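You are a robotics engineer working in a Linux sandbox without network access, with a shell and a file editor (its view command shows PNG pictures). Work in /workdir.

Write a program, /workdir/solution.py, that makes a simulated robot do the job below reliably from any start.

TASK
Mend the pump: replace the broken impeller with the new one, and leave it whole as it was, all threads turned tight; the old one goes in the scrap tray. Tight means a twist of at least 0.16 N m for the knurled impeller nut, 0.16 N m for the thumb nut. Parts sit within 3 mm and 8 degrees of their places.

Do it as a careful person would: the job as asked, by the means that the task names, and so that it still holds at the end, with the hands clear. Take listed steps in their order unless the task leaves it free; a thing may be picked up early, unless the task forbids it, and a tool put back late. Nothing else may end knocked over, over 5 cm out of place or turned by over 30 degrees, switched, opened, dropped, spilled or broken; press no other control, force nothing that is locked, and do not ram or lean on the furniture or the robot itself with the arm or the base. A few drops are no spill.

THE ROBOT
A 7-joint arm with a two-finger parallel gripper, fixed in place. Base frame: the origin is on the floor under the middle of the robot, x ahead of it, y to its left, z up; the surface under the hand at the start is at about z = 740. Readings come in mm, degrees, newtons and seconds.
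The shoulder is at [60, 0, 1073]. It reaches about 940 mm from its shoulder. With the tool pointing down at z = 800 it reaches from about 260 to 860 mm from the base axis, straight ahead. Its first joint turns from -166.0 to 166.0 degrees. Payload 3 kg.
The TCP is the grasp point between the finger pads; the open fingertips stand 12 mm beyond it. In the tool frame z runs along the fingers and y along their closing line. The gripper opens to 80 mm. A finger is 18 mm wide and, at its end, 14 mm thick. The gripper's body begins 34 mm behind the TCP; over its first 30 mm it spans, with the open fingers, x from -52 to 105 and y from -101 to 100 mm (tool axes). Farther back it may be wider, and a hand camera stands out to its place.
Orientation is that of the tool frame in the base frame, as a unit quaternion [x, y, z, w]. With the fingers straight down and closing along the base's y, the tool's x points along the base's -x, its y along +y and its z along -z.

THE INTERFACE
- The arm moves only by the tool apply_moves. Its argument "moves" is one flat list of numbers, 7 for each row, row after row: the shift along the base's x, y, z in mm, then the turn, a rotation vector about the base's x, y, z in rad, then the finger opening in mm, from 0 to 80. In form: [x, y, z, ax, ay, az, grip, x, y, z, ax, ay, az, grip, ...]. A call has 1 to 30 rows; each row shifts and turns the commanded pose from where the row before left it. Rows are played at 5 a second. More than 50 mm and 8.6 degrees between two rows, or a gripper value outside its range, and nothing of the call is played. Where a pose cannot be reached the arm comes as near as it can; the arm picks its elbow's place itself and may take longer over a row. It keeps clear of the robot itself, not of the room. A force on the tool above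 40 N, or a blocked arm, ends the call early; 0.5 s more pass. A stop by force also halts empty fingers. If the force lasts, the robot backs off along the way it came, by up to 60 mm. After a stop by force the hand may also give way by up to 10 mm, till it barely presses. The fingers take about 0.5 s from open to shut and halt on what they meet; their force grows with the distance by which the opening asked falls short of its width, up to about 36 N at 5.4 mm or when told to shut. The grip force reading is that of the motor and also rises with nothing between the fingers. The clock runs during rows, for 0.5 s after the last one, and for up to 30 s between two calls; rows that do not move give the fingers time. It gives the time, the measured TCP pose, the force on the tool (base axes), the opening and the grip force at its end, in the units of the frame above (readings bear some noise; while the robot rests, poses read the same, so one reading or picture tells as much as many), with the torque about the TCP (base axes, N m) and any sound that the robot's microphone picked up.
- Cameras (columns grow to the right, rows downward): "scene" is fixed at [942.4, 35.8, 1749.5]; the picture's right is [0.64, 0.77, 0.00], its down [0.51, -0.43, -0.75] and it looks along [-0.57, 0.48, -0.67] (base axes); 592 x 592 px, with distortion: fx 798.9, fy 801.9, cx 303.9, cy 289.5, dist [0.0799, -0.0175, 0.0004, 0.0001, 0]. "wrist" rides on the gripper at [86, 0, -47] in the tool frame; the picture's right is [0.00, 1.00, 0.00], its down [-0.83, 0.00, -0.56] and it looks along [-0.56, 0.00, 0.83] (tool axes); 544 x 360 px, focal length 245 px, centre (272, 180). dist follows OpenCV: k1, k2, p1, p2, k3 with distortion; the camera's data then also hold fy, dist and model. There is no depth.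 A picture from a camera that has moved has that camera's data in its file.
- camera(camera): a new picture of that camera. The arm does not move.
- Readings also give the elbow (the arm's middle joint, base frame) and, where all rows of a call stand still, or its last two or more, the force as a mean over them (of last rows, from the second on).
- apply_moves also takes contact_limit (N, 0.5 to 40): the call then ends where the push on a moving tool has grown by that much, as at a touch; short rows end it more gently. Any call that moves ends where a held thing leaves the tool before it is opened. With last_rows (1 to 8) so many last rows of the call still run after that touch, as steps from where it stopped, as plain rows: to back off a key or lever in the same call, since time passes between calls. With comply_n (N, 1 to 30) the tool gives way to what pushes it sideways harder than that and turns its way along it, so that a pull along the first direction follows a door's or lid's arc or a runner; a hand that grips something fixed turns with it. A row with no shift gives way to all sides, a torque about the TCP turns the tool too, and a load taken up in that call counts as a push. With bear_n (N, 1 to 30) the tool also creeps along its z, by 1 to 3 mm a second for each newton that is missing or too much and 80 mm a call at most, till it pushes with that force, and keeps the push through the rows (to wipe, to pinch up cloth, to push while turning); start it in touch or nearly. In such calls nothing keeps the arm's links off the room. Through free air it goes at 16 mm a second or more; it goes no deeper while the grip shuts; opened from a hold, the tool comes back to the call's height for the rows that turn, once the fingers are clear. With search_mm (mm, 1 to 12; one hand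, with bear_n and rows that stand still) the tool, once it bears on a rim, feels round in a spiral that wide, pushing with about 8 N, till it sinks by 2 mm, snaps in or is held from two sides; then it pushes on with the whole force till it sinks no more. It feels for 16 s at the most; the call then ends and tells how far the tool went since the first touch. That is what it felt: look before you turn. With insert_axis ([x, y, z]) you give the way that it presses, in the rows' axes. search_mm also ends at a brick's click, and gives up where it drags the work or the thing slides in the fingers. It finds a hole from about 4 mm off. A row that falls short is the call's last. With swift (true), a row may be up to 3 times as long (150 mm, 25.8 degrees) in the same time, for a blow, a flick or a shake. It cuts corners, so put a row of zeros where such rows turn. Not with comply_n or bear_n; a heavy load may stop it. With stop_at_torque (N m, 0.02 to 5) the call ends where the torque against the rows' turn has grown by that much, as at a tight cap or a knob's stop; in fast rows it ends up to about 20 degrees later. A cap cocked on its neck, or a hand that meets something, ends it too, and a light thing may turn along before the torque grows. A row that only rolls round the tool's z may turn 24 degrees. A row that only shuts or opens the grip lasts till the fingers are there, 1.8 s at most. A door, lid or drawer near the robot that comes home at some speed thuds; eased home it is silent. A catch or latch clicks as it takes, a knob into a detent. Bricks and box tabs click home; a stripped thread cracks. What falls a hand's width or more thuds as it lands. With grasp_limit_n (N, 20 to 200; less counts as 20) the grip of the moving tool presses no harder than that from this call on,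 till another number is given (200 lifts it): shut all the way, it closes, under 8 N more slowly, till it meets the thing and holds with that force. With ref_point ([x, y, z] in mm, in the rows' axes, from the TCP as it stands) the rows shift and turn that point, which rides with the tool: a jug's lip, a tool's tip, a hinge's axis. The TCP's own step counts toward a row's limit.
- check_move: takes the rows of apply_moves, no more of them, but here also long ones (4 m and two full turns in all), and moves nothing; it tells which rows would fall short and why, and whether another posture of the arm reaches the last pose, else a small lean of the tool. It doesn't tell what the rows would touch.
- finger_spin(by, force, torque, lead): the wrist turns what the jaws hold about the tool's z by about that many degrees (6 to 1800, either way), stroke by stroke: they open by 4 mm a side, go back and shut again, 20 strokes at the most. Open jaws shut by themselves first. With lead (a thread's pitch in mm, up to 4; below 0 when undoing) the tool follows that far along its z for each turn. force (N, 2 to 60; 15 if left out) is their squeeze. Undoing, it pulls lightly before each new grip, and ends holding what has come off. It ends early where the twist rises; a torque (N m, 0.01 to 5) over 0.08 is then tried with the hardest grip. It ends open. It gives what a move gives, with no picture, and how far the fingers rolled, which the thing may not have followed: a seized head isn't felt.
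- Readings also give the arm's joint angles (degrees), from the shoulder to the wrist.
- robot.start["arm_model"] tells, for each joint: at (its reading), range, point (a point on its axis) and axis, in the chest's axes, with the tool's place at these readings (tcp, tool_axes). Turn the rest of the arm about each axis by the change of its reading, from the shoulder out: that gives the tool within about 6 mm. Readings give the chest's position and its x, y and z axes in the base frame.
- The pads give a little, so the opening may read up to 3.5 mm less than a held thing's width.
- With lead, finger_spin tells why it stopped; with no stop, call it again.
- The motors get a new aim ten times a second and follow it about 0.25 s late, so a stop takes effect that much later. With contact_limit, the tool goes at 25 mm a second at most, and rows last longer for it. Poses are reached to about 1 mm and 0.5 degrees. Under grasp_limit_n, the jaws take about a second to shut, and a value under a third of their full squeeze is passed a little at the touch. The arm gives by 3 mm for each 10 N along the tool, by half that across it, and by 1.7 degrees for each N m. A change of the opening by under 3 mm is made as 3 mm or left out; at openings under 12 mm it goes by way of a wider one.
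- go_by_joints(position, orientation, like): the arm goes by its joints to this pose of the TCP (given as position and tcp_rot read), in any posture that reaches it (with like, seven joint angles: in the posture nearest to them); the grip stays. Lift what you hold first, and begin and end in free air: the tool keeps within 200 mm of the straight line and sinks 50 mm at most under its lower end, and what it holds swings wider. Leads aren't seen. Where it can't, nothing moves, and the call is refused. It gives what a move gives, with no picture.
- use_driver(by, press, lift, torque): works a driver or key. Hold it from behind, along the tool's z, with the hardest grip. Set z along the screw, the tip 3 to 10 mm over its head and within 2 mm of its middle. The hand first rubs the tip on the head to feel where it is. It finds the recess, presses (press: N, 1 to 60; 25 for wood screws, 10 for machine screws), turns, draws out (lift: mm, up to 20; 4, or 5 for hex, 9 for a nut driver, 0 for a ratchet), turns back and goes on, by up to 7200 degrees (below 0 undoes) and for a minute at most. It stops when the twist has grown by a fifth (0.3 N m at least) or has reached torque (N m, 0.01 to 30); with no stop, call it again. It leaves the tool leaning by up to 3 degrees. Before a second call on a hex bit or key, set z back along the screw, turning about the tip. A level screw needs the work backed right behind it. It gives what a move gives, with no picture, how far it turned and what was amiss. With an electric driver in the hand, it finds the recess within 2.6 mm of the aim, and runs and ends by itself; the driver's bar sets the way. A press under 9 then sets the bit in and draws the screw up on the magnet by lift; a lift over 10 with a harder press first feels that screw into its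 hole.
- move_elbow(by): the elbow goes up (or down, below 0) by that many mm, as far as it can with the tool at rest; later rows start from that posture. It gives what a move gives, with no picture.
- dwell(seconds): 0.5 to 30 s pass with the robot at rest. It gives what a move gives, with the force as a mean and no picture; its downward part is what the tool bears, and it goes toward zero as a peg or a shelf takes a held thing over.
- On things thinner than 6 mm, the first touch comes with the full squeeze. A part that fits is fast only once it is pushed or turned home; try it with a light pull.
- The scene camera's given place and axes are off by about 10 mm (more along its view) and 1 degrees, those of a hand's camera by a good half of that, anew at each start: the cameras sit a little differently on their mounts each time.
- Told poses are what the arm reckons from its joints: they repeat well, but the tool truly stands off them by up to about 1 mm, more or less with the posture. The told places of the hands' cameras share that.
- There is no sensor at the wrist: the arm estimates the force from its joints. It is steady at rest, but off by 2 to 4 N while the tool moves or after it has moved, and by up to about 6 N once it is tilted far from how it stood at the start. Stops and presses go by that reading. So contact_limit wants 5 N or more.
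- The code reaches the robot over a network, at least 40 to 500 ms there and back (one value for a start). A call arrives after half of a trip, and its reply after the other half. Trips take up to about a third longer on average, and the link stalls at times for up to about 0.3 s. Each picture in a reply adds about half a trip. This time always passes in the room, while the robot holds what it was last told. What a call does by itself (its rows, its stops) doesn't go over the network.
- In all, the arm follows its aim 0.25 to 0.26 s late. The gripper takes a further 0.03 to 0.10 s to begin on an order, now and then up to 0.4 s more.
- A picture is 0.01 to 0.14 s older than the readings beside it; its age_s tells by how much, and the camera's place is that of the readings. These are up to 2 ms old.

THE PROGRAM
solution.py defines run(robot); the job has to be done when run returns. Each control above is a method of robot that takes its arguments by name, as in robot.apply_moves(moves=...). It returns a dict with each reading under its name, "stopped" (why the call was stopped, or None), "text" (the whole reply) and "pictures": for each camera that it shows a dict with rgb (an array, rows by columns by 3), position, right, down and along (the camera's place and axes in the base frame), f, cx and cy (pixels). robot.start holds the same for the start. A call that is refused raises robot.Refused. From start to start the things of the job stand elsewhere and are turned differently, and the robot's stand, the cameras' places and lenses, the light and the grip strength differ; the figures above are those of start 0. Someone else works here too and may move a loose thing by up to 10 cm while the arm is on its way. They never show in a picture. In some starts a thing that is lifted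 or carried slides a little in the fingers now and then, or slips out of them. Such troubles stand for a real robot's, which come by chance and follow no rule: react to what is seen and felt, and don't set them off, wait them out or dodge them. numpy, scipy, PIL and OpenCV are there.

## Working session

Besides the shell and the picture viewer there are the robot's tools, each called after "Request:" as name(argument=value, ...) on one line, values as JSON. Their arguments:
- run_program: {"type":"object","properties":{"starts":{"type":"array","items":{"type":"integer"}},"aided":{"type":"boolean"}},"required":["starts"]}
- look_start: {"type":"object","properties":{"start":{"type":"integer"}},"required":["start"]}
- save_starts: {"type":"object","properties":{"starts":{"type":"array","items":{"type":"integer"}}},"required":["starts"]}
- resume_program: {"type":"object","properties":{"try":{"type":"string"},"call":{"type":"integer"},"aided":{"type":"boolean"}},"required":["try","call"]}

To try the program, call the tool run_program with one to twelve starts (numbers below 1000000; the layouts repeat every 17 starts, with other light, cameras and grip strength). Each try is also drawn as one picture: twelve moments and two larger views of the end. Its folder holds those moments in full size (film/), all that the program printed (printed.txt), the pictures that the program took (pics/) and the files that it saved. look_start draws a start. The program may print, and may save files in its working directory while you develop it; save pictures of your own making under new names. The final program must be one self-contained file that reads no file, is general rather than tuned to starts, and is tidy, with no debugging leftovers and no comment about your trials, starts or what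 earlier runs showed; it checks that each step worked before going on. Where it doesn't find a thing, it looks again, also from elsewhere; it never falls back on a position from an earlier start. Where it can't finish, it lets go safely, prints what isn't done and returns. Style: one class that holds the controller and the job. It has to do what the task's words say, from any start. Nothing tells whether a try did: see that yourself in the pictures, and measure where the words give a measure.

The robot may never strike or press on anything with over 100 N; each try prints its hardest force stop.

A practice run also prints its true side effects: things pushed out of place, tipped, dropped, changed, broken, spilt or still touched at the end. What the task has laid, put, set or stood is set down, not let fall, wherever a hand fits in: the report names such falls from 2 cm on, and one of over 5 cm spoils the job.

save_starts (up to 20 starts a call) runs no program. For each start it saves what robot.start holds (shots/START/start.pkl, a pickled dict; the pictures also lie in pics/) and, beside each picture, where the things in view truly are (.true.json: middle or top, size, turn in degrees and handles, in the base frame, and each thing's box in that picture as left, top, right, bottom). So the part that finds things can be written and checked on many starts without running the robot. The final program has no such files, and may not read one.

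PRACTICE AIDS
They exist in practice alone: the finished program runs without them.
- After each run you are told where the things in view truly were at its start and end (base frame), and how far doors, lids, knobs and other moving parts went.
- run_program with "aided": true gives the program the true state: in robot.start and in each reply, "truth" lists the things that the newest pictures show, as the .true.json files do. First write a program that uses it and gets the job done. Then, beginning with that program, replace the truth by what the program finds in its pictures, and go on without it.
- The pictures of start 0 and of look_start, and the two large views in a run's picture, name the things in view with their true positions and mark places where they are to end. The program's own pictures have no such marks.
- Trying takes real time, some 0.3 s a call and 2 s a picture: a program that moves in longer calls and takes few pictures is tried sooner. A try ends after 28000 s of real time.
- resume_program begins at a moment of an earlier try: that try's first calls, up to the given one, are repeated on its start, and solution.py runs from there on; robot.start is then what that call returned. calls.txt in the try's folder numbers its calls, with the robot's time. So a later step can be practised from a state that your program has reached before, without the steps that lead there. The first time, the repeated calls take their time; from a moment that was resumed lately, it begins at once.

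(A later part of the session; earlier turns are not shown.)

```bash
cd /workdir && wc -l pump.py && cmp pump.py solution.py; cat pump.py
```

```text
1382 pump.py
"""Mends the pump: strips it, swaps the impeller and builds it up again.

Lengths are in mm, angles in degrees, forces in N and torques in N m.
A hand pose is [x, y, z, yaw, lean about x, lean about y]. The place of a part is the middle of its underside.
"""
from bisect import insort
from functools import partial
from itertools import combinations
from types import SimpleNamespace as Record

import cv2
import numpy as np
from scipy.ndimage import maximum_filter1d
from scipy.optimize import least_squares
from scipy.spatial.transform import Rotation

UP = np.array([0.0, 0.0, 1.0])
FINGERS_DOWN = Rotation.from_quat([0, 1, 0, 0])
TABLE = 740.0
CELL = 5.0
REACH = 695.0
CRUISE = 140.0
LOW = 49.0
STROKE = (-83.0, 107.0)
TIGHT = 0.25
PRESS = 29.0
PITCHES = np.arange(-45.0, 76.0, 5.0)

PUMP_RADIUS = 64.0
PUMP_TOP = 113.0
STUD_ANGLES = np.radians([90, 210, 330])
STUDS = 54.0 * np.c_[np.cos(STUD_ANGLES), np.sin(STUD_ANGLES), np.zeros(3)]
STUD_TIP = 109.5
SHAFT_TIP = 87.0
OUTLET = np.array([[28.0, 70.0, 55.0], [28.0, 78.0, 55.0], [28.0, 86.0, 55.0]])
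BASE_CORNERS = np.array([[x * a, y * b, 6.0] for x in (-1, 1) for y in (-1, 1)
                         for a, b in ((70, 55), (55, 70), (70, 70))])
BASE_BOLTS = np.array([[x, y, 0.0] for x in (-63, 63) for y in (-63, 63)])
TRAY_FLOOR = 4.0
HAND_SECTION = [(-60, -200), (-52, -120), (-52, -80), (-52, -60),
                *((x, -34 if abs(x) < 16 else -43) for x in range(-52, 87, 12)),
                (86, -43), (105, -64), (105, -100), (60, -200)]
HAND = np.array([[x, y, z] for x, z in HAND_SECTION for y in np.linspace(-101, 101, 17)])

# rings: the edges that a part shows, as (kind, radius, height, number of points, number of sides).
# face: a circle (radius, height) on which its colour shows. period: the turn after which it looks the same.
# hold: the height of the TCP over its underside. level, tip: the heights of its seat and of what it slips over.
THUMB_NUT = dict(
    rings=[('rim', 12.2, 13.8, 32, 0), ('mark', 4.95, 14.3, 24, 0), ('bore', 3.2, 14.1, 12, 0),
           ('rim', 12.1, 0.4, 32, 0), ('mark', 4.95, -0.3, 24, 0), ('bore', 3.2, -0.1, 12, 0)],
    colour='orange', face=(8.5, 14), radius=12.2, body=14, height=14, period=0,
    hold=14.5, width=24, opening=36, level=98, tip=STUD_TIP, lead=1.0)
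KNURLED_NUT = dict(
    rings=[('rim', 11.05, 14, 32, 0), ('bore', 4.45, 14, 24, 0), ('rim', 11.15, 0.6, 32, 0), ('bore', 4.45, 0, 24, 0)],
    colour='grey', face=(8, 14), radius=11.1, body=14, height=14, period=0,
    hold=14.2, width=22, opening=34, level=74, tip=SHAFT_TIP, lead=1.25)
CAGE = dict(
    rings=[('rim', 64, 27.8, 96, 0), ('rim', 63.8, 0, 96, 0), ('holes', 3.6, 28.2, 16, 0), ('mark', 16.9, 42.2, 40, 0)],
    colour='dark', face=(56, 28), radius=64, body=28, height=43, period=120,
    hold=42.5, width=33, opening=48, level=70, tip=STUD_TIP, lead=0)
PLATE = dict(
    rings=[('rim', 63.85, 3.7, 96, 0), ('rim', 63.5, 0, 96, 0), ('holes', 3.57, 4, 16, 0), ('mark', 20, 19, 40, 0),
           ('mark', 16.6, 18.5, 40, 0)],
    colour='grey', face=(56, 4), radius=64, body=4, height=19, period=120,
    hold=18.5, width=41, opening=55, level=66, tip=STUD_TIP, lead=0)
IMPELLER = dict(
    rings=[('rim', 38.6, 3, 64, 0), ('rim', 38.4, 0, 64, 0), ('mark', 11.1, 27, 32, 0), ('hole', 5.2, 27.2, 36, 6)],
    colour='brass', face=(31, 3), radius=38.6, body=15, height=27, period=60,
    hold=25.6, width=22.4, opening=36, level=47, tip=SHAFT_TIP, lead=0)
TRAY = dict(
    rings=[('rim', 62.5, 30, 64, 4), ('rim', 62.5, 0, 64, 4)],
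    colour='red', face=(52, 30), radius=86, body=30, height=30, period=90, hold=30, level=0)


class PumpRepair:
    """The arm's controller, the seeing and the job."""

    def __init__(self, robot):
        self.robot = robot
        self.arm = robot.start['arm_model']
        self.chest = np.array(robot.start['chest position'], float)
        self.shoulder = self.chest + self.arm['point'][0]
        self.grip = 80.0
        self.held = None
        self.read(robot.start)
        origin, axes = self.told_camera(robot.start['pictures']['wrist'])
        to_tool = self.turn_of(self.pose).inv()
        self.lens = Record(origin=to_tool.apply(origin - self.pose[:3]), axes=to_tool.apply(axes))
        self.mount = np.zeros(6)
        self.table = TABLE
        self.tint = np.zeros(2)
        self.pump, self.pump_yaw = None, 0.0
        span = np.arange(-600, 1200, CELL)
        self.cells = np.dstack(np.meshgrid(span, span))
        self.free = np.zeros(self.cells.shape[:2], bool)
        self.wall = self.brink = None
        self.blocked = []
        self.nuts = [self.new_part(f'thumb nut {k + 1}', THUMB_NUT) for k in range(3)]
        self.cage = self.new_part('strainer cage', CAGE)
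        self.plate = self.new_part('suction plate', PLATE)
        self.knurled = self.new_part('impeller nut', KNURLED_NUT)
        self.old = self.new_part('broken impeller', dict(IMPELLER, colour='dark'))
        self.new = self.new_part('new impeller', IMPELLER)
        self.tray = self.new_part('scrap tray', TRAY)
        self.things = [*self.nuts, self.cage, self.plate, self.knurled, self.old, self.new, self.tray]

    def new_part(self, name, kind):
        model = self.outline(kind['rings'])
        hull = np.vstack([self.circle(kind['radius'], 0, 24), self.circle(kind['radius'], kind['body'], 24),
                          self.circle(11, kind['height'])])
        return Record(name=name, model=model, plain=model[model[:, 9] == 0], hull=hull, place=None, axis=UP, yaw=0.0,
                      spot=None, seat=None, rise=0.0, untouched=True, seen=False, **kind)

    # ---- Geometry

    @staticmethod
    def about_z(angle):
        return Rotation.from_euler('z', angle, degrees=True)

    @staticmethod
    def nearest(angle, to, period=360.0):
        return angle + period * np.round((to - angle) / period)

    @staticmethod
    def apart(a, b):
        return np.linalg.norm(np.asarray(a)[..., :2] - np.asarray(b)[..., :2], axis=-1)

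    @staticmethod
    def circle(radius, z, count=12):
        angle = np.arange(count) * 2 * np.pi / count
        return np.c_[radius * np.cos(angle), radius * np.sin(angle), np.full(count, z)]

    @staticmethod
    def raised(pose, by):
        return pose + [0, 0, by, 0, 0, 0]

    def bearing(self, place):
        return np.degrees(np.arctan2(place[..., 1] - self.shoulder[1], place[..., 0] - self.shoulder[0]))

    def turn_of(self, pose):
        return Rotation.from_rotvec(np.radians([pose[4], pose[5], 0])) * self.about_z(pose[3]) * FINGERS_DOWN

    def hand(self, place, yaw, pitch=0.0, roll=0.0, back=0.0):
        """The pose at a place, or so far back from it that the camera comes nearer over it."""
        heading = self.about_z(yaw)
        return np.r_[place + heading.apply([back, 0, 0]), yaw, heading.apply([roll, pitch, 0])[:2]]

    def lying(self, pitch, roll=0.0):
        """The turn, in the tool's axes, of a part that is upright when the hand leans so."""
        return self.turn_of(self.hand(np.zeros(3), 0, pitch, roll)).inv()

    @staticmethod
    def along(axes):
        """The least turns that bring an upright part's axis onto these."""
        x, y, z = np.moveaxis(axes, -1, 0)
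        return Rotation.from_quat(np.stack([-y, x, 0 * x, z + np.linalg.norm(axes, axis=-1) + 1e-9], -1))

    def wrist_allows(self, pose):
        return -112 < pose[3] - self.bearing(pose) < 200

    def stretch(self, pose):
        """The distance from the shoulder to the wrist."""
        along = self.turn_of(pose).apply(UP)
        arm = pose[:3] - 207 * along - self.shoulder
        return np.hypot(arm @ along, np.linalg.norm(np.cross(arm, along)) - 88)

    def within_reach(self, pose):
        inward = -self.about_z(self.bearing(pose)).apply([5, 0, 0])
        for _ in range(80):
            if self.stretch(pose) < REACH:
                break
            pose = pose + [*inward, 0, 0, 0]
        return pose

    # ---- The arm

    def read(self, reply, aim=None):
        """Takes in the readings, and keeps track of the commanded pose."""
        self.reply = reply
        self.force = np.array(reply['force'], float)
        self.width = reply['gripper_width']
        place, rot = np.array(reply['position'], float), Rotation.from_quat(reply['tcp_rot'])
        fingers = rot.apply(UP)
        axis = np.cross(-UP, fingers)
        lean = axis / max(np.linalg.norm(axis), 1e-9) * np.arctan2(np.linalg.norm(axis), -fingers[2])
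        yaw = np.degrees((Rotation.from_rotvec(-lean) * rot * FINGERS_DOWN.inv()).as_rotvec()[2])
        yaw = self.nearest(yaw, self.bearing(place) - reply['joint angles'][6])
        self.pose = np.r_[place, yaw, np.degrees(lean[:2])]
        self.short = any('out of reach' in key for key in reply)
        if aim is None or reply.get('stopped') or self.short:
            self.aim = self.pose.copy()
        else:
            self.aim = aim + (0.3 if np.linalg.norm(self.force) < 4 else 0) * (self.pose - aim)
        if self.held and self.width < self.held.gripped - 8:
            part, self.held = self.held, None
            part.place = np.array([*place[:2], self.table])
            raise RuntimeError(f'the {part.name} slipped out of the fingers')

    def rows(self, poses):
        steps = [[*(pose - last)[:3], *(self.turn_of(pose) * self.turn_of(last).inv()).as_rotvec(), self.grip]
                 for last, pose in zip([self.aim, *poses], poses)]
        return np.ravel(steps).tolist()

    def play(self, poses, grip=None, **options):
        """Plays one row for each pose; tells whether all of them ran."""
        self.grip = self.grip if grip is None else grip
        reply = self.robot.apply_moves(moves=self.rows(poses), **options)
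        self.read(reply, poses[-1])
        return not reply['stopped'] and not self.short

    def can_reach(self, pose):
        if np.linalg.norm(pose[4:]) < 8 and self.stretch(pose) < REACH:
            return True
        return 'would fall short' not in self.robot.check_move(moves=self.rows(self.path(self.aim, pose, 100, 30)))

    def path(self, start, goal, step=40.0, turn=8.0):
        change = goal - start
        count = np.ceil(max(1, np.linalg.norm(change[:3]) / step, np.linalg.norm(change[3:]) / turn - 1e-3))
        return [start + change * (k + 1) / count for k in range(int(count))]

    def glide(self, goal, step=40.0, **options):
        return self.follow(self.path(self.aim, goal, step), **options)

    def follow(self, poses, **options):
        return all(self.play(poses[k:k + 30], **options) for k in range(0, len(poses), 30))

    def move(self, goal, step=40.0):
        if not self.glide(goal, step):
            raise RuntimeError('the hand was held up on its way')

    def settle(self, goal):
        """Moves to a pose and works off what the joints' friction leaves."""
        self.move(goal, 15)
        for _ in range(4):
            error = goal - self.pose
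            if np.abs(error[:2]).max() < 0.35 and abs(error[2]) < 0.6 and np.abs(error[3:]).max() < 0.35:
                break
            self.play([self.aim + 0.7 * np.clip(error, -3, 3)])

    def lower(self, z, limit=6.0, step=1.5):
        """Goes down to a height, or till the hand feels something; tells whether it got there."""
        return self.glide(self.raised(self.aim, z - self.aim[2]), step, contact_limit=limit)

    def jaws(self, opening):
        if opening:
            self.held = None
        self.play([self.aim], opening)

    def cruising(self, pose):
        """The pose, raised if need be to the height at which the empty hand clears the pump."""
        return self.raised(pose, max(0, self.table + CRUISE + 0.6 * np.linalg.norm(pose[4:]) - pose[2]))

    def travel(self, goal):
        """Goes up, across and down; a load goes gently, and no higher than what stands in its way calls for."""
        if np.abs(goal - self.aim)[[0, 1, 3, 4, 5]].max() <= 3:
            corners = [self.aim, goal]
        elif self.held:
            corners = np.array([self.aim] + self.path(self.aim, goal, 24))
            corners[:, 2] = maximum_filter1d([self.least_height(pose) for pose in corners], 3)
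            corners[:, 2] = np.maximum(corners[:, 2], min(self.aim[2], goal[2]))
            corners = [self.aim, *corners, goal]
        else:
            corners = [self.aim, self.cruising(self.aim), self.cruising(goal), goal]
        poses = [pose for start, end in zip(corners, corners[1:]) if np.abs(end - start).max() > 0.5
                 for pose in self.path(start, end, 25 if self.held else 35)]
        if not self.follow(poses):
            raise RuntimeError('the hand was held up on its way')

    def least_height(self, pose):
        """How high the hand has to be at a pose for itself and its load to pass over everything."""
        part, load = self.held, self.load(pose)
        for height in np.arange(LOW, PUMP_TOP + 50, 5):
            pose = self.raised(pose, self.table + height - load[:, 2].min() - pose[2])
            if min(self.clearance(pose, part).min(), self.gaps(pose[:3] + load, part).min()) > 9:
                break
        return pose[2]

    def raise_elbow(self):
        """Brings an elbow that has drifted sideways back over the line to the hand."""
        sideways = self.about_z(self.bearing(self.pose)).apply([0, 1, 0])
        if abs((self.reply['elbow'] - self.shoulder) @ sideways) > 70:
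            self.read(self.robot.move_elbow(by=60))

    def by_joints(self, angles):
        place, rot = np.array(self.arm['tcp'], float), Rotation.from_matrix(np.array(self.arm['tool_axes']).T)
        for point, axis, at, angle in reversed(list(zip(self.arm['point'], self.arm['axis'], self.arm['at'], angles))):
            turn = Rotation.from_rotvec(np.array(axis) / np.linalg.norm(axis) * np.radians(angle - at))
            place, rot = turn.apply(place - point) + point, turn * rot
        try:
            self.read(self.robot.go_by_joints(position=(place + self.chest).tolist(),
                                              orientation=rot.as_quat().tolist(),
                                              like=[float(angle) for angle in angles]))
        except self.robot.Refused:
            return False
        return True

    def take_posture(self, bearing):
        """Brings the elbow up, by way of an upright arm where the robot's own mast is in the way."""
        ready = np.array([bearing, 0, 0, 110, 0, 70, 0.0])
        if self.by_joints(ready):
            return
        now = np.array(self.reply['joint angles'], float)
        for goal in (now + [40, 0, 0, 0, 0, 0, 0], [now[0] + 40, -20, now[2], 20, 0, 20, now[6]],
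                     [bearing - 20, -20, 0, 20, 0, 20, 48], ready):
            start = np.array(self.reply['joint angles'], float)
            count = int(np.ceil(np.abs(goal - start).max() / 45))
            arrived = [self.by_joints(start + (goal - start) * (k + 1) / count) for k in range(count)]
        if not all(arrived[-1:]):
< truncated lines 311-1060 >
...e held part is best set down on a place: as upright as the hand allows."""
        part = self.held
        pitches = [pitch for pitch in part.pitch + np.arange(-200, 201, 4) if PITCHES[0] <= pitch <= PITCHES[-1]]
        weight = 0 if part is self.old and part.axis[2] < 0 else 1
        choices = [(weight * abs(pitch - part.pitch) + 0.1 * abs(pitch) + 0.01 * abs(turn),
                    self.carrying(place, self.aim[3] + turn, pitch))
                   for turn in range(-300, 301, 20) for pitch in pitches]
        return self.best_hand(part, choices)[1]

    def set_down(self, place):
        """Lowers the held part till it is felt to stand, lets go, and brings the camera over it."""
        part = self.held
        pose = self.landing(place)
        self.travel(self.raised(pose, LOW))
        state = np.r_[part.offset, part.pitch]
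        self.check_grip()
        if np.any(state != np.r_[part.offset, part.pitch]):
            pose = self.landing(place)
            self.travel(self.raised(pose, LOW))
        doubt = 20 if part.rough else 9
        self.lower(pose[2] + 4, 6, 2.5)
        for _ in range(4):
            before = self.pose[2]
            if self.lower(pose[2] - doubt, 6, 1) or self.pose[2] < pose[2] + 3 or self.pose[2] > before - 1:
                break
        if self.pose[2] > pose[2] + doubt:
            self.move(self.raised(pose, LOW))
            raise RuntimeError(f'something lies where the {part.name} was to go')
        part.place, part.axis, part.yaw = place, UP, self.pose[3] + part.twist
        self.jaws(min(80, max(part.opening, self.width + 12)))
        self.move(self.raised(self.aim, 75), 25)
        self.move(self.viewpoint(part, self.hand(place + part.hold * UP, pose[3])))

    def park(self):
        part = self.held
        if part.spot is None or part.rough:
            self.choose_spot(part, 38 + (abs(part.pitch) > 25) * 50)
        try:
            self.set_down(part.spot)
        except RuntimeError:
            if self.held:
                self.free[self.apart(self.cells, part.spot) < part.radius] = False
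                part.spot = None
            raise
        if part.rough or not self.sight(self.look(), part, part.place, 25):
            self.locate(part)

    def scrap(self):
        """Sets the broken impeller down in the tray, and checks that it lies there."""
        old, tray = self.old, self.tray
        for _ in range(4):
            expected = tray.place
            self.travel(self.within_reach(self.hand(tray.place + 160 * UP, self.bearing(tray.place) + 90, back=5)))
            if not self.sight(self.look(), tray, expected, 130):
                self.locate(tray)
            if self.apart(tray.place, expected) < 40:
                break
        nearer = np.clip(self.apart(tray.place, self.shoulder) - 765, 0, 10)
        self.set_down(tray.place - self.about_z(self.bearing(tray.place)).apply([nearer, 0, -TRAY_FLOOR]))
        further_views = (self.overview(tray.place, side, 170) for side in (0, 90))
        if not self.in_tray(self.look()) and not any(map(self.in_tray, further_views)):
            raise RuntimeError('the broken impeller is not seen in the tray')

    def in_tray(self, view):
        if not self.sight(view, self.tray, self.tray.place, 130):
            return False
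        floor = self.tray.place + TRAY_FLOOR * UP
        share = self.sample(self.mask(view, 'red'), self.project(view, floor + 6 * UP + self.circle(12, 0))).mean()
        return share < 0.2

    # ---- Threads

    def stroke_pose(self, part, end, rise):
        return self.hand(part.seat + (part.hold + rise) * UP, self.bearing(part.seat) + STROKE[end])

    def swing_back(self, part, pose):
        """Opens the fingers and turns the hand back for the next stroke."""
        level = self.hand(self.aim[:3], self.aim[3])
        self.play([self.aim, level] + self.path(level, pose, turn=23.9), part.opening)
        self.raise_elbow()

    def unscrew(self, part):
        """Undoes a nut stroke by stroke, till it follows a light pull."""
        rise, advance = part.rise, part.lead * (STROKE[1] - STROKE[0]) / 360
        self.reach_down(part, self.stroke_pose(part, 0, rise))
        for _ in range(22):
            rise = min(rise + advance, 7.0)
            end = self.stroke_pose(part, 1, rise)
            pull = [self.raised(end, 4.5)] if rise > 3.5 else []
            whole = self.play([self.aim] + self.path(self.aim, end, turn=23.9) + pull, 0)
            if abs(self.width - part.width) > 4:
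                raise RuntimeError(f'the {part.name} is not between the fingers')
            if whole and pull and self.pose[2] > end[2] + 2.4 and self.force[2] > -6:
                part.place = self.pose[:3] - part.hold * UP
                self.hold(part)
                self.check_grip()
                self.move(self.raised(self.aim, 12), 4)
                return
            if whole and pull:
                self.play([end])
            self.swing_back(part, self.stroke_pose(part, 0, rise))
        part.untouched = False
        raise RuntimeError(f'the {part.name} does not come off')

    def tighten(self, part, rise):
        """One stroke down to a height over the seat. On a tight nut the pads slip, well over the torque asked."""
        self.swing_back(part, self.stroke_pose(part, 1, rise))
        whole = self.play([self.aim] + self.path(self.aim, self.stroke_pose(part, 0, rise), turn=23.9), 0)
        if abs(self.width - part.width) > 4:
            raise RuntimeError(f'the {part.name} is not between the fingers')
        return whole

    def run_down(self, part):
        """Turns a nut as often as its height calls for, and twice more, since its thread may catch late."""
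        rise, advance = max(part.rise, 0), part.lead * (STROKE[1] - STROKE[0]) / 360
        for _ in range(30):
            if rise > -2 * part.lead and self.tighten(part, max(rise - advance / 2, 0)):
                rise -= advance

    def torque_down(self, part):
        """Goes on till the nut is felt to take the torque, and gives it one more stroke."""
        for _ in range(8):
            self.swing_back(part, self.stroke_pose(part, 1, 0))
            reply = self.robot.finger_spin(by=120, force=60, torque=TIGHT)
            self.read(reply)
            if self.tighten(part, 0) and 'torque' in (reply['stopped'] or ''):
                self.jaws(part.opening)
                return
        raise RuntimeError(f'the {part.name} does not get tight')

    # ---- Push fits

    def pull_impeller(self):
        """Works the broken impeller up its shaft, twisting it to and fro, with a new grip after each pull."""
        part = self.old
        pose = self.hand(self.knurled.seat + (part.level - self.knurled.level + part.hold) * UP, self.seat_hand(part))
        self.grip = part.opening
        self.travel(self.raised(pose, 45))
        for _ in range(12):
            self.move(self.raised(pose, self.aim[2] - pose[2]))
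            for _ in range(3):
                before = self.pose[2]
                if self.lower(pose[2] - 3, 6, 2) or self.pose[2] < pose[2] + 1 or self.pose[2] > before - 1:
                    break
            start = self.raised(pose, self.pose[2] + 0.6 - pose[2])
            self.move(start)
            self.jaws(0)
            self.play([start + [0, 0, 5 + 0.4 * k, 4 * (-1) ** k, 0, 0] for k in range(29)] + [self.raised(start, 17)])
            for _ in range(2):
                if self.force[2] > -9 and abs(self.width - part.width) < 3:
                    self.glide(self.raised(self.aim, 8), 3)
            if self.force[2] > -9 and abs(self.width - part.width) < 3:
                part.place = self.pose[:3] - (part.hold + 3) * UP
                self.hold(part)
                self.check_grip()
                return
            self.play([self.raised(self.aim, min(0, self.force[2]) / 2.5)])
            self.jaws(part.opening)
            self.move(self.raised(pose, self.pose[2] + 2 - pose[2]))
        raise RuntimeError('the broken impeller does not come off')

    def press_home(self):
        """Pushes the new impeller slowly down and firmly home, with the fingertips on its hub beside the shaft."""
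        part = self.new
        pose = self.hand(part.seat + (part.height + 12) * UP, self.aim[3])
        over = self.raised(pose, max(part.rise + 8, part.tip - part.level - part.height + 4))
        self.move(over)
        self.jaws(14)
        self.settle(over)
        self.lower(pose[2], 6, 2)
        self.glide(self.raised(pose, -5), 1.2)
        for _ in range(10):
            if self.force[2] < PRESS - 2:
                self.glide(self.raised(self.aim, max(-3, (self.force[2] - PRESS) / 3.5)), 1.2)
        self.move(over, 4)
        self.grip = part.opening

    def slip_on(self, part):
        """Brings the held part over its studs or shaft and lowers it on by feel."""
        def over_seat():
            if not part.period:
                return self.carrying(part.seat, self.bearing(part.seat) + STROKE[1])
            return self.carrying(part.seat, self.nearest(self.pump_yaw - part.twist, self.seat_hand(part), part.period))

        if part.rough or abs(part.pitch) > 5:
            return False
        hover = part.tip - part.level + 4
        self.travel(self.raised(over_seat(), hover + 8))
        for x, y, turn in ((0, 0, 0), (0, 0, 0), (1, 0, 0), (-1, 0, 0), (0, 1, 1), (0, -1, -1), (2, 0, 2), (-2, 0, -2)):
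            self.check_grip()
            if abs(part.pitch) > 5 or part.slide > 7:
                return False
            turn *= 4 if part is self.new else 0.5
            pose = over_seat() + [*self.about_z(self.aim[3]).apply([0.9 * x, 0.9 * y, 0]), turn, 0, 0]
            self.settle(self.raised(pose, hover))
            if self.sink(part, pose):
                part.rise = self.pose[2] - pose[2]
                part.place = part.seat + part.rise * UP
                self.jaws(part.opening)
                return True
            self.move(self.raised(pose, hover), 4)
        return False

    def sink(self, part, pose):
        """Lowers a part whose holes are over the tips; tells whether they went in."""
        tips = pose[2] + part.tip - part.level
        self.lower(tips - 9 if part.period else pose[2] + 3, 5.5, 1.2)
        if self.pose[2] > tips - 3:
            return False
        if part is self.new:
            for _ in range(2):
                self.lower(pose[2] + 13, 9, 2)
            return self.pose[2] < pose[2] + 23.5
        for _ in range(5 if part.period else 0):
            if self.lower(pose[2] - 6, 8, 2.5) or self.pose[2] < pose[2] + 1.5:
                break
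        return not part.period or self.pose[2] < pose[2] + 12

    # ---- The job

    def take_off(self, part):
        if not self.held:
            if part.untouched and part.spot is not None:
                self.check_spot(part)
            self.grip = part.opening
            if not self.on_seat(part):
                self.locate(part)
                aside = self.apart(part.place, self.pump) > PUMP_RADIUS + part.radius + 10
                if aside and part.place[2] < self.table + 3 and part is not self.old:
                    return
                if not self.pick_level(part):
                    self.pick_roughly(part)
            elif part.lead:
                self.unscrew(part)
            elif part is self.old:
                self.pull_impeller()
            else:
                self.reach_down(part, self.hand(part.place + part.hold * UP, self.seat_hand(part)))
                self.grasp(part)
                self.move(self.raised(self.aim, part.tip - part.level + 4), 6)
        if part is self.old:
            self.scrap()
        else:
            self.park()

    def put_on(self, part):
        highest = 9 if part.lead else 23.5 if part is self.new else 2.5
        seated = not self.held and self.on_seat(part) and part.rise < highest
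        if not seated:
            if not self.held:
                self.pick(part)
            if not self.slip_on(part):
                part.spot = None
                self.park()
                raise RuntimeError(f'the {part.name} needs a new grip')
        if part.lead:
            if seated:
                self.reach_down(part, self.stroke_pose(part, 1, max(part.rise, 0)))
            self.run_down(part)
            self.torque_down(part)
        elif part is self.new:
            self.press_home()
        if not self.on_seat(part) or part.rise > 2.5:
            raise RuntimeError(f'the {part.name} is not seen on its seat')
        part.spot = None

    def retighten(self, part):
        """Goes over a thumb nut again, as it eases while its neighbours draw the cage down."""
        self.grip = part.opening
        self.travel(self.stroke_pose(part, 1, 30))
        self.reach_down(part, self.stroke_pose(part, 1, 0))
        self.torque_down(part)

    def attempt(self, step):
        """Runs a step till its own checks pass; gives what stood in the way if they never do."""
        trouble = None
        for _ in range(10):
            try:
                if trouble:
                    print(f'Trying again: {trouble}.')
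                    self.get_clear()
                step()
                return None
            except LookupError as error:
                return error
            except (RuntimeError, self.robot.Refused) as error:
                trouble = error
        return trouble

    def get_clear(self):
        if not self.held:
            self.read(self.robot.dwell(seconds=1.0))
            self.jaws(max(self.grip, self.width + 10, 34) if self.width < 60 else 80)
            self.move(self.cruising(self.aim), 25)

    def withdraw(self):
        """Sets down what is still held, and takes the hand up and away from the work."""
        if self.held:
            self.park()
        self.get_clear()
        self.move(self.within_reach(self.raised(self.aim, max(0, self.table + 280 - self.aim[2]))))

    def steps(self):
        layers = [*self.nuts, self.cage, self.plate, self.knurled]
        return [('survey the bench', self.survey),
                *((f'take off the {part.name}', partial(self.take_off, part)) for part in [*layers, self.old]),
                *((f'fit the {part.name}', partial(self.put_on, part)) for part in [self.new, *reversed(layers)]),
                *((f'retighten the {part.name}', partial(self.retighten, part)) for part in reversed(self.nuts))]

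    def work(self):
        steps = self.steps()
        while steps:
            trouble = self.attempt(steps[0][1])
            if trouble:
                print(f'Stopped: {trouble}. Not done: ' + '; '.join(title for title, _ in steps) + '.')
                break
            steps.pop(0)
        if self.attempt(self.withdraw):
            print('Not done: taking the hand clear.')
        elif not steps:
            print('The pump is mended, and the broken impeller lies in the scrap tray.')


def run(robot):
    PumpRepair(robot).work()
```

```bash
cd /workdir && cat t11.py; echo ------; cat t12.py; echo -----; cat mk.sh; echo ----; cat drop.py; echo ----; cat ed.py; echo; cat rep.sh; ls
```

```text
import pickle,json,glob,cv2,numpy as np
from pump import *
from lv import tile
S=pickle.load(open('shots/0/start.pkl','rb'))
def replay(run):
    files=sorted(glob.glob(f'runs/{run}/pics/*_wrist.png'))
    def pic(f):
        d=json.load(open(f[:-4]+'.json')); d['rgb']=cv2.imread(f)[...,::-1].copy(); return d
    cur={}
    P=PumpRepair(Record(start=dict(S,pictures=dict(wrist=S['pictures']['wrist'])),Refused=KeyError,camera=lambda camera:{'pictures':{'wrist':cur['p']}}))
    def view(f,width=80):
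        cur['p']=pic(f); P.width=width; v=P.look(); v.rgb=cur['p']['rgb']; return v
    return P,files,view
def surveyed(run):
    P,files,view=replay(run)
    it=iter(files[[os.path.basename(f)[:3] for f in files].index('000')+1:] if os.path.basename(files[0])[:3]=='000' else files)
    real=P.look
    P.travel=P.move=lambda *a:None
    def spot():
        P.pump,P.pump_yaw=P.nut_triangle(P.look())
    def look():
        P.look=real; v=view(next(it)); P.look=look; return v
    P.look=look; P.spot_pump=spot; P.survey(); P.look=real
    return P,files,view
import os
if __name__=='__main__':
    P,files,view=surveyed('055_start122'); print(P.pump,P.pump_yaw,P.mount,P.tint)
    ims=[]
    for n in (310,335,338,341,343,345):
        v=view(f'runs/055_start122/pics/{n}_wrist.png',36); part=P.old
        place=part.seat+(0 if n==310 else 19)*UP
        x,q=P.fit([v],part.plain,lambda x:(place+x,P.about_z(0)),[1,1,2])
        face=P.project(v,place+x+P.circle(*part.face)); m=P.mask(v,'dark')
        bare=np.linalg.norm(v.chroma-P.tint,axis=-1)<0.055; usual=np.median(v.value[bare])
        print(n,x.round(1),round(q,2),'shown',P.sample(m,face).mean().round(2),'val/usual',np.sort(P.sample(v.value,face)/usual).round(2),'sat',P.sample(v.saturation,face).mean().round(2))
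        im=v.rgb[...,::-1].copy(); im[m,0]=255; ims.append(im)
    tile(ims,3)
------
from t11 import *
P,files,view=surveyed('055_start122'); ims=[]
for n in (310,335,338,341,343,345):
    v=view(f'runs/055_start122/pics/{n}_wrist.png',36); part=P.old
    place=part.seat+(0 if n==310 else 19)*UP; rot=P.about_z(0)
    x,q=P.fit([v],part.plain,lambda x:(place+x,rot),[1,1,2])
    found,normal,w,share=P.trace(v,part.plain,place+x,rot,1.5)
    px=P.project(v,place+x+part.plain[:,:3]); miss=((px-found)*normal).sum(-1)
    c=P.project(v,place).astype(int); K=2.6; o=c-100
    im=cv2.resize(np.pad(v.rgb[...,::-1],((100,100),(100,100),(0,0)))[o[1]+100:o[1]+300,o[0]+100:o[0]+300],None,fx=K,fy=K,interpolation=cv2.INTER_CUBIC)
    im=np.clip(im*2.0,0,255).astype(np.uint8)
    for p,s,ww,m in zip(px,share,w,miss):
        if s>0: cv2.circle(im,tuple(((p-o+.5)*K).astype(int)),2,(0,255,0) if ww>0.6 and abs(m)<0.9 else (0,255,255) if ww>0 and abs(m)<0.9 else (0,0,255),-1)
    g=np.r_[place+13.5*UP,UP]; g,q2=P.fit_freely([v],part,g)
    print(n,round(q,2),'free',round(q2,2),(g[:3]-place-13.5*UP).round(1),np.degrees(g[3:5]).round(1))
    ims.append(im)
tile(ims,3)
-----
#!/bin/bash
# usage: mk.sh ['extra python'] [run:step ...]
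cd /workdir; cat pump.py dev.py > solution.py; echo "$1" >> solution.py; shift
python3 -m pyflakes solution.py 2>/dev/null | grep -v redefinition
python3 - "$@" <<'P'
import sys,base64,zlib,re
if sys.argv[1:]:
    enc=lambda f: repr(base64.b64encode(zlib.compress(open(f,'rb').read())).decode())
    with open('solution.py','a') as o:
        o.write('START = '+enc('shots/0/start.pkl')+'\n')
        for a in sys.argv[1:]:
            run,k=a.split(':'); o.write('STATES.append('+enc(f'runs/{run}/state{int(k):02d}.pkl')+')\n')
            import pickle; sys.path.insert(0,'.'); print(run,'call',pickle.load(open(f'runs/{run}/state{int(k):02d}.pkl','rb'))['calls'])
P
python3 -c "import solution"
----
def drop_follow(self, poses, **options):
    part = self.held
    want = getattr(self, 'drops', {}).get(part.name) if part else None
    if want and not options and len(poses) > 4 and not part.rough:
        rs = np.array([self.apart(p, self.pump) for p in poses])
        cross = np.flatnonzero(np.diff(np.sign(rs - want[0])))
        if len(cross):
            want = want.pop(0); k = cross[0] + 1
            if k > 24: PumpRepair.follow(self, poses[:k - 24]); poses = poses[k - 24:]; k = 24
            rows = np.reshape(self.rows(poses[:k + 2]), (-1, 7)); rows[k + 1:, 6] = part.width + 14
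            reply = self.robot.apply_moves(moves=rows.ravel().tolist()); self.grip = part.width + 14
            reply = self.robot.dwell(seconds=1.5)
            print('DROP', part.name, 'at r%.0f' % rs[k])
            try: self.read(dict(reply, gripper_width=0.0))
            finally: self.width = reply['gripper_width']
    return PumpRepair.follow(self, poses, **options)
Dev.follow = drop_follow
def main(d):
    rng = np.random.default_rng(int(abs(d.pose[0] * 100 + d.pose[1] * 10)))
    d.drops = {name: [rng.uniform(*r) for _ in range(n)] for name, (r, n) in PLAN.items()}
    d.work()
----
class F:
    def __init__(s,f='pump.py'): s.f=f; s.s=open(f).read()
    def rep(s,a,b):
        assert s.s.count(a)==1,(s.s.count(a),a)
        s.s=s.s.replace(a,b); open(s.f,'w').write(s.s); return s
    def cut(s,a,b,new):
        i=s.s.index(a); j=s.s.index(b,i+1); s.s=s.s[:i]+new+s.s[j:]; open(s.f,'w').write(s.s); return s

#!/bin/bash
for d in runs/$1_start*; do echo "== $d"; grep -v '^\.\.\.' $d/printed.txt | grep -v "slipped out\|slid" | sed 's/true err/e/; s/TROUBLE/!!/; s/Not done.*//' | cut -c1-110 | head -${2:-45}; done
base_dev.py
cases.py
dev.py
drop.py
e1.py
e2.py
e3.py
e4.py
e5.py
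e6.py
e7.py
ed.py
grid.py
lv.py
meas.py
mk.sh
pics
pump.py
pump_v1.py
pump_v2.py
pump_v2b.py
pump_v3.py
pump_v4.py
pump_v5.py
rep.sh
runs
sh.sh
shots
solution.py
start0
t1.py
t10.py
t11.py
t12.py
t13.py
t2.py
t3.py
t4.py
t5.py
t6.py
t7.py
t8.py
t9.py
tab.py
tq.py
v
vis.py
x1.py
zoom.py
```

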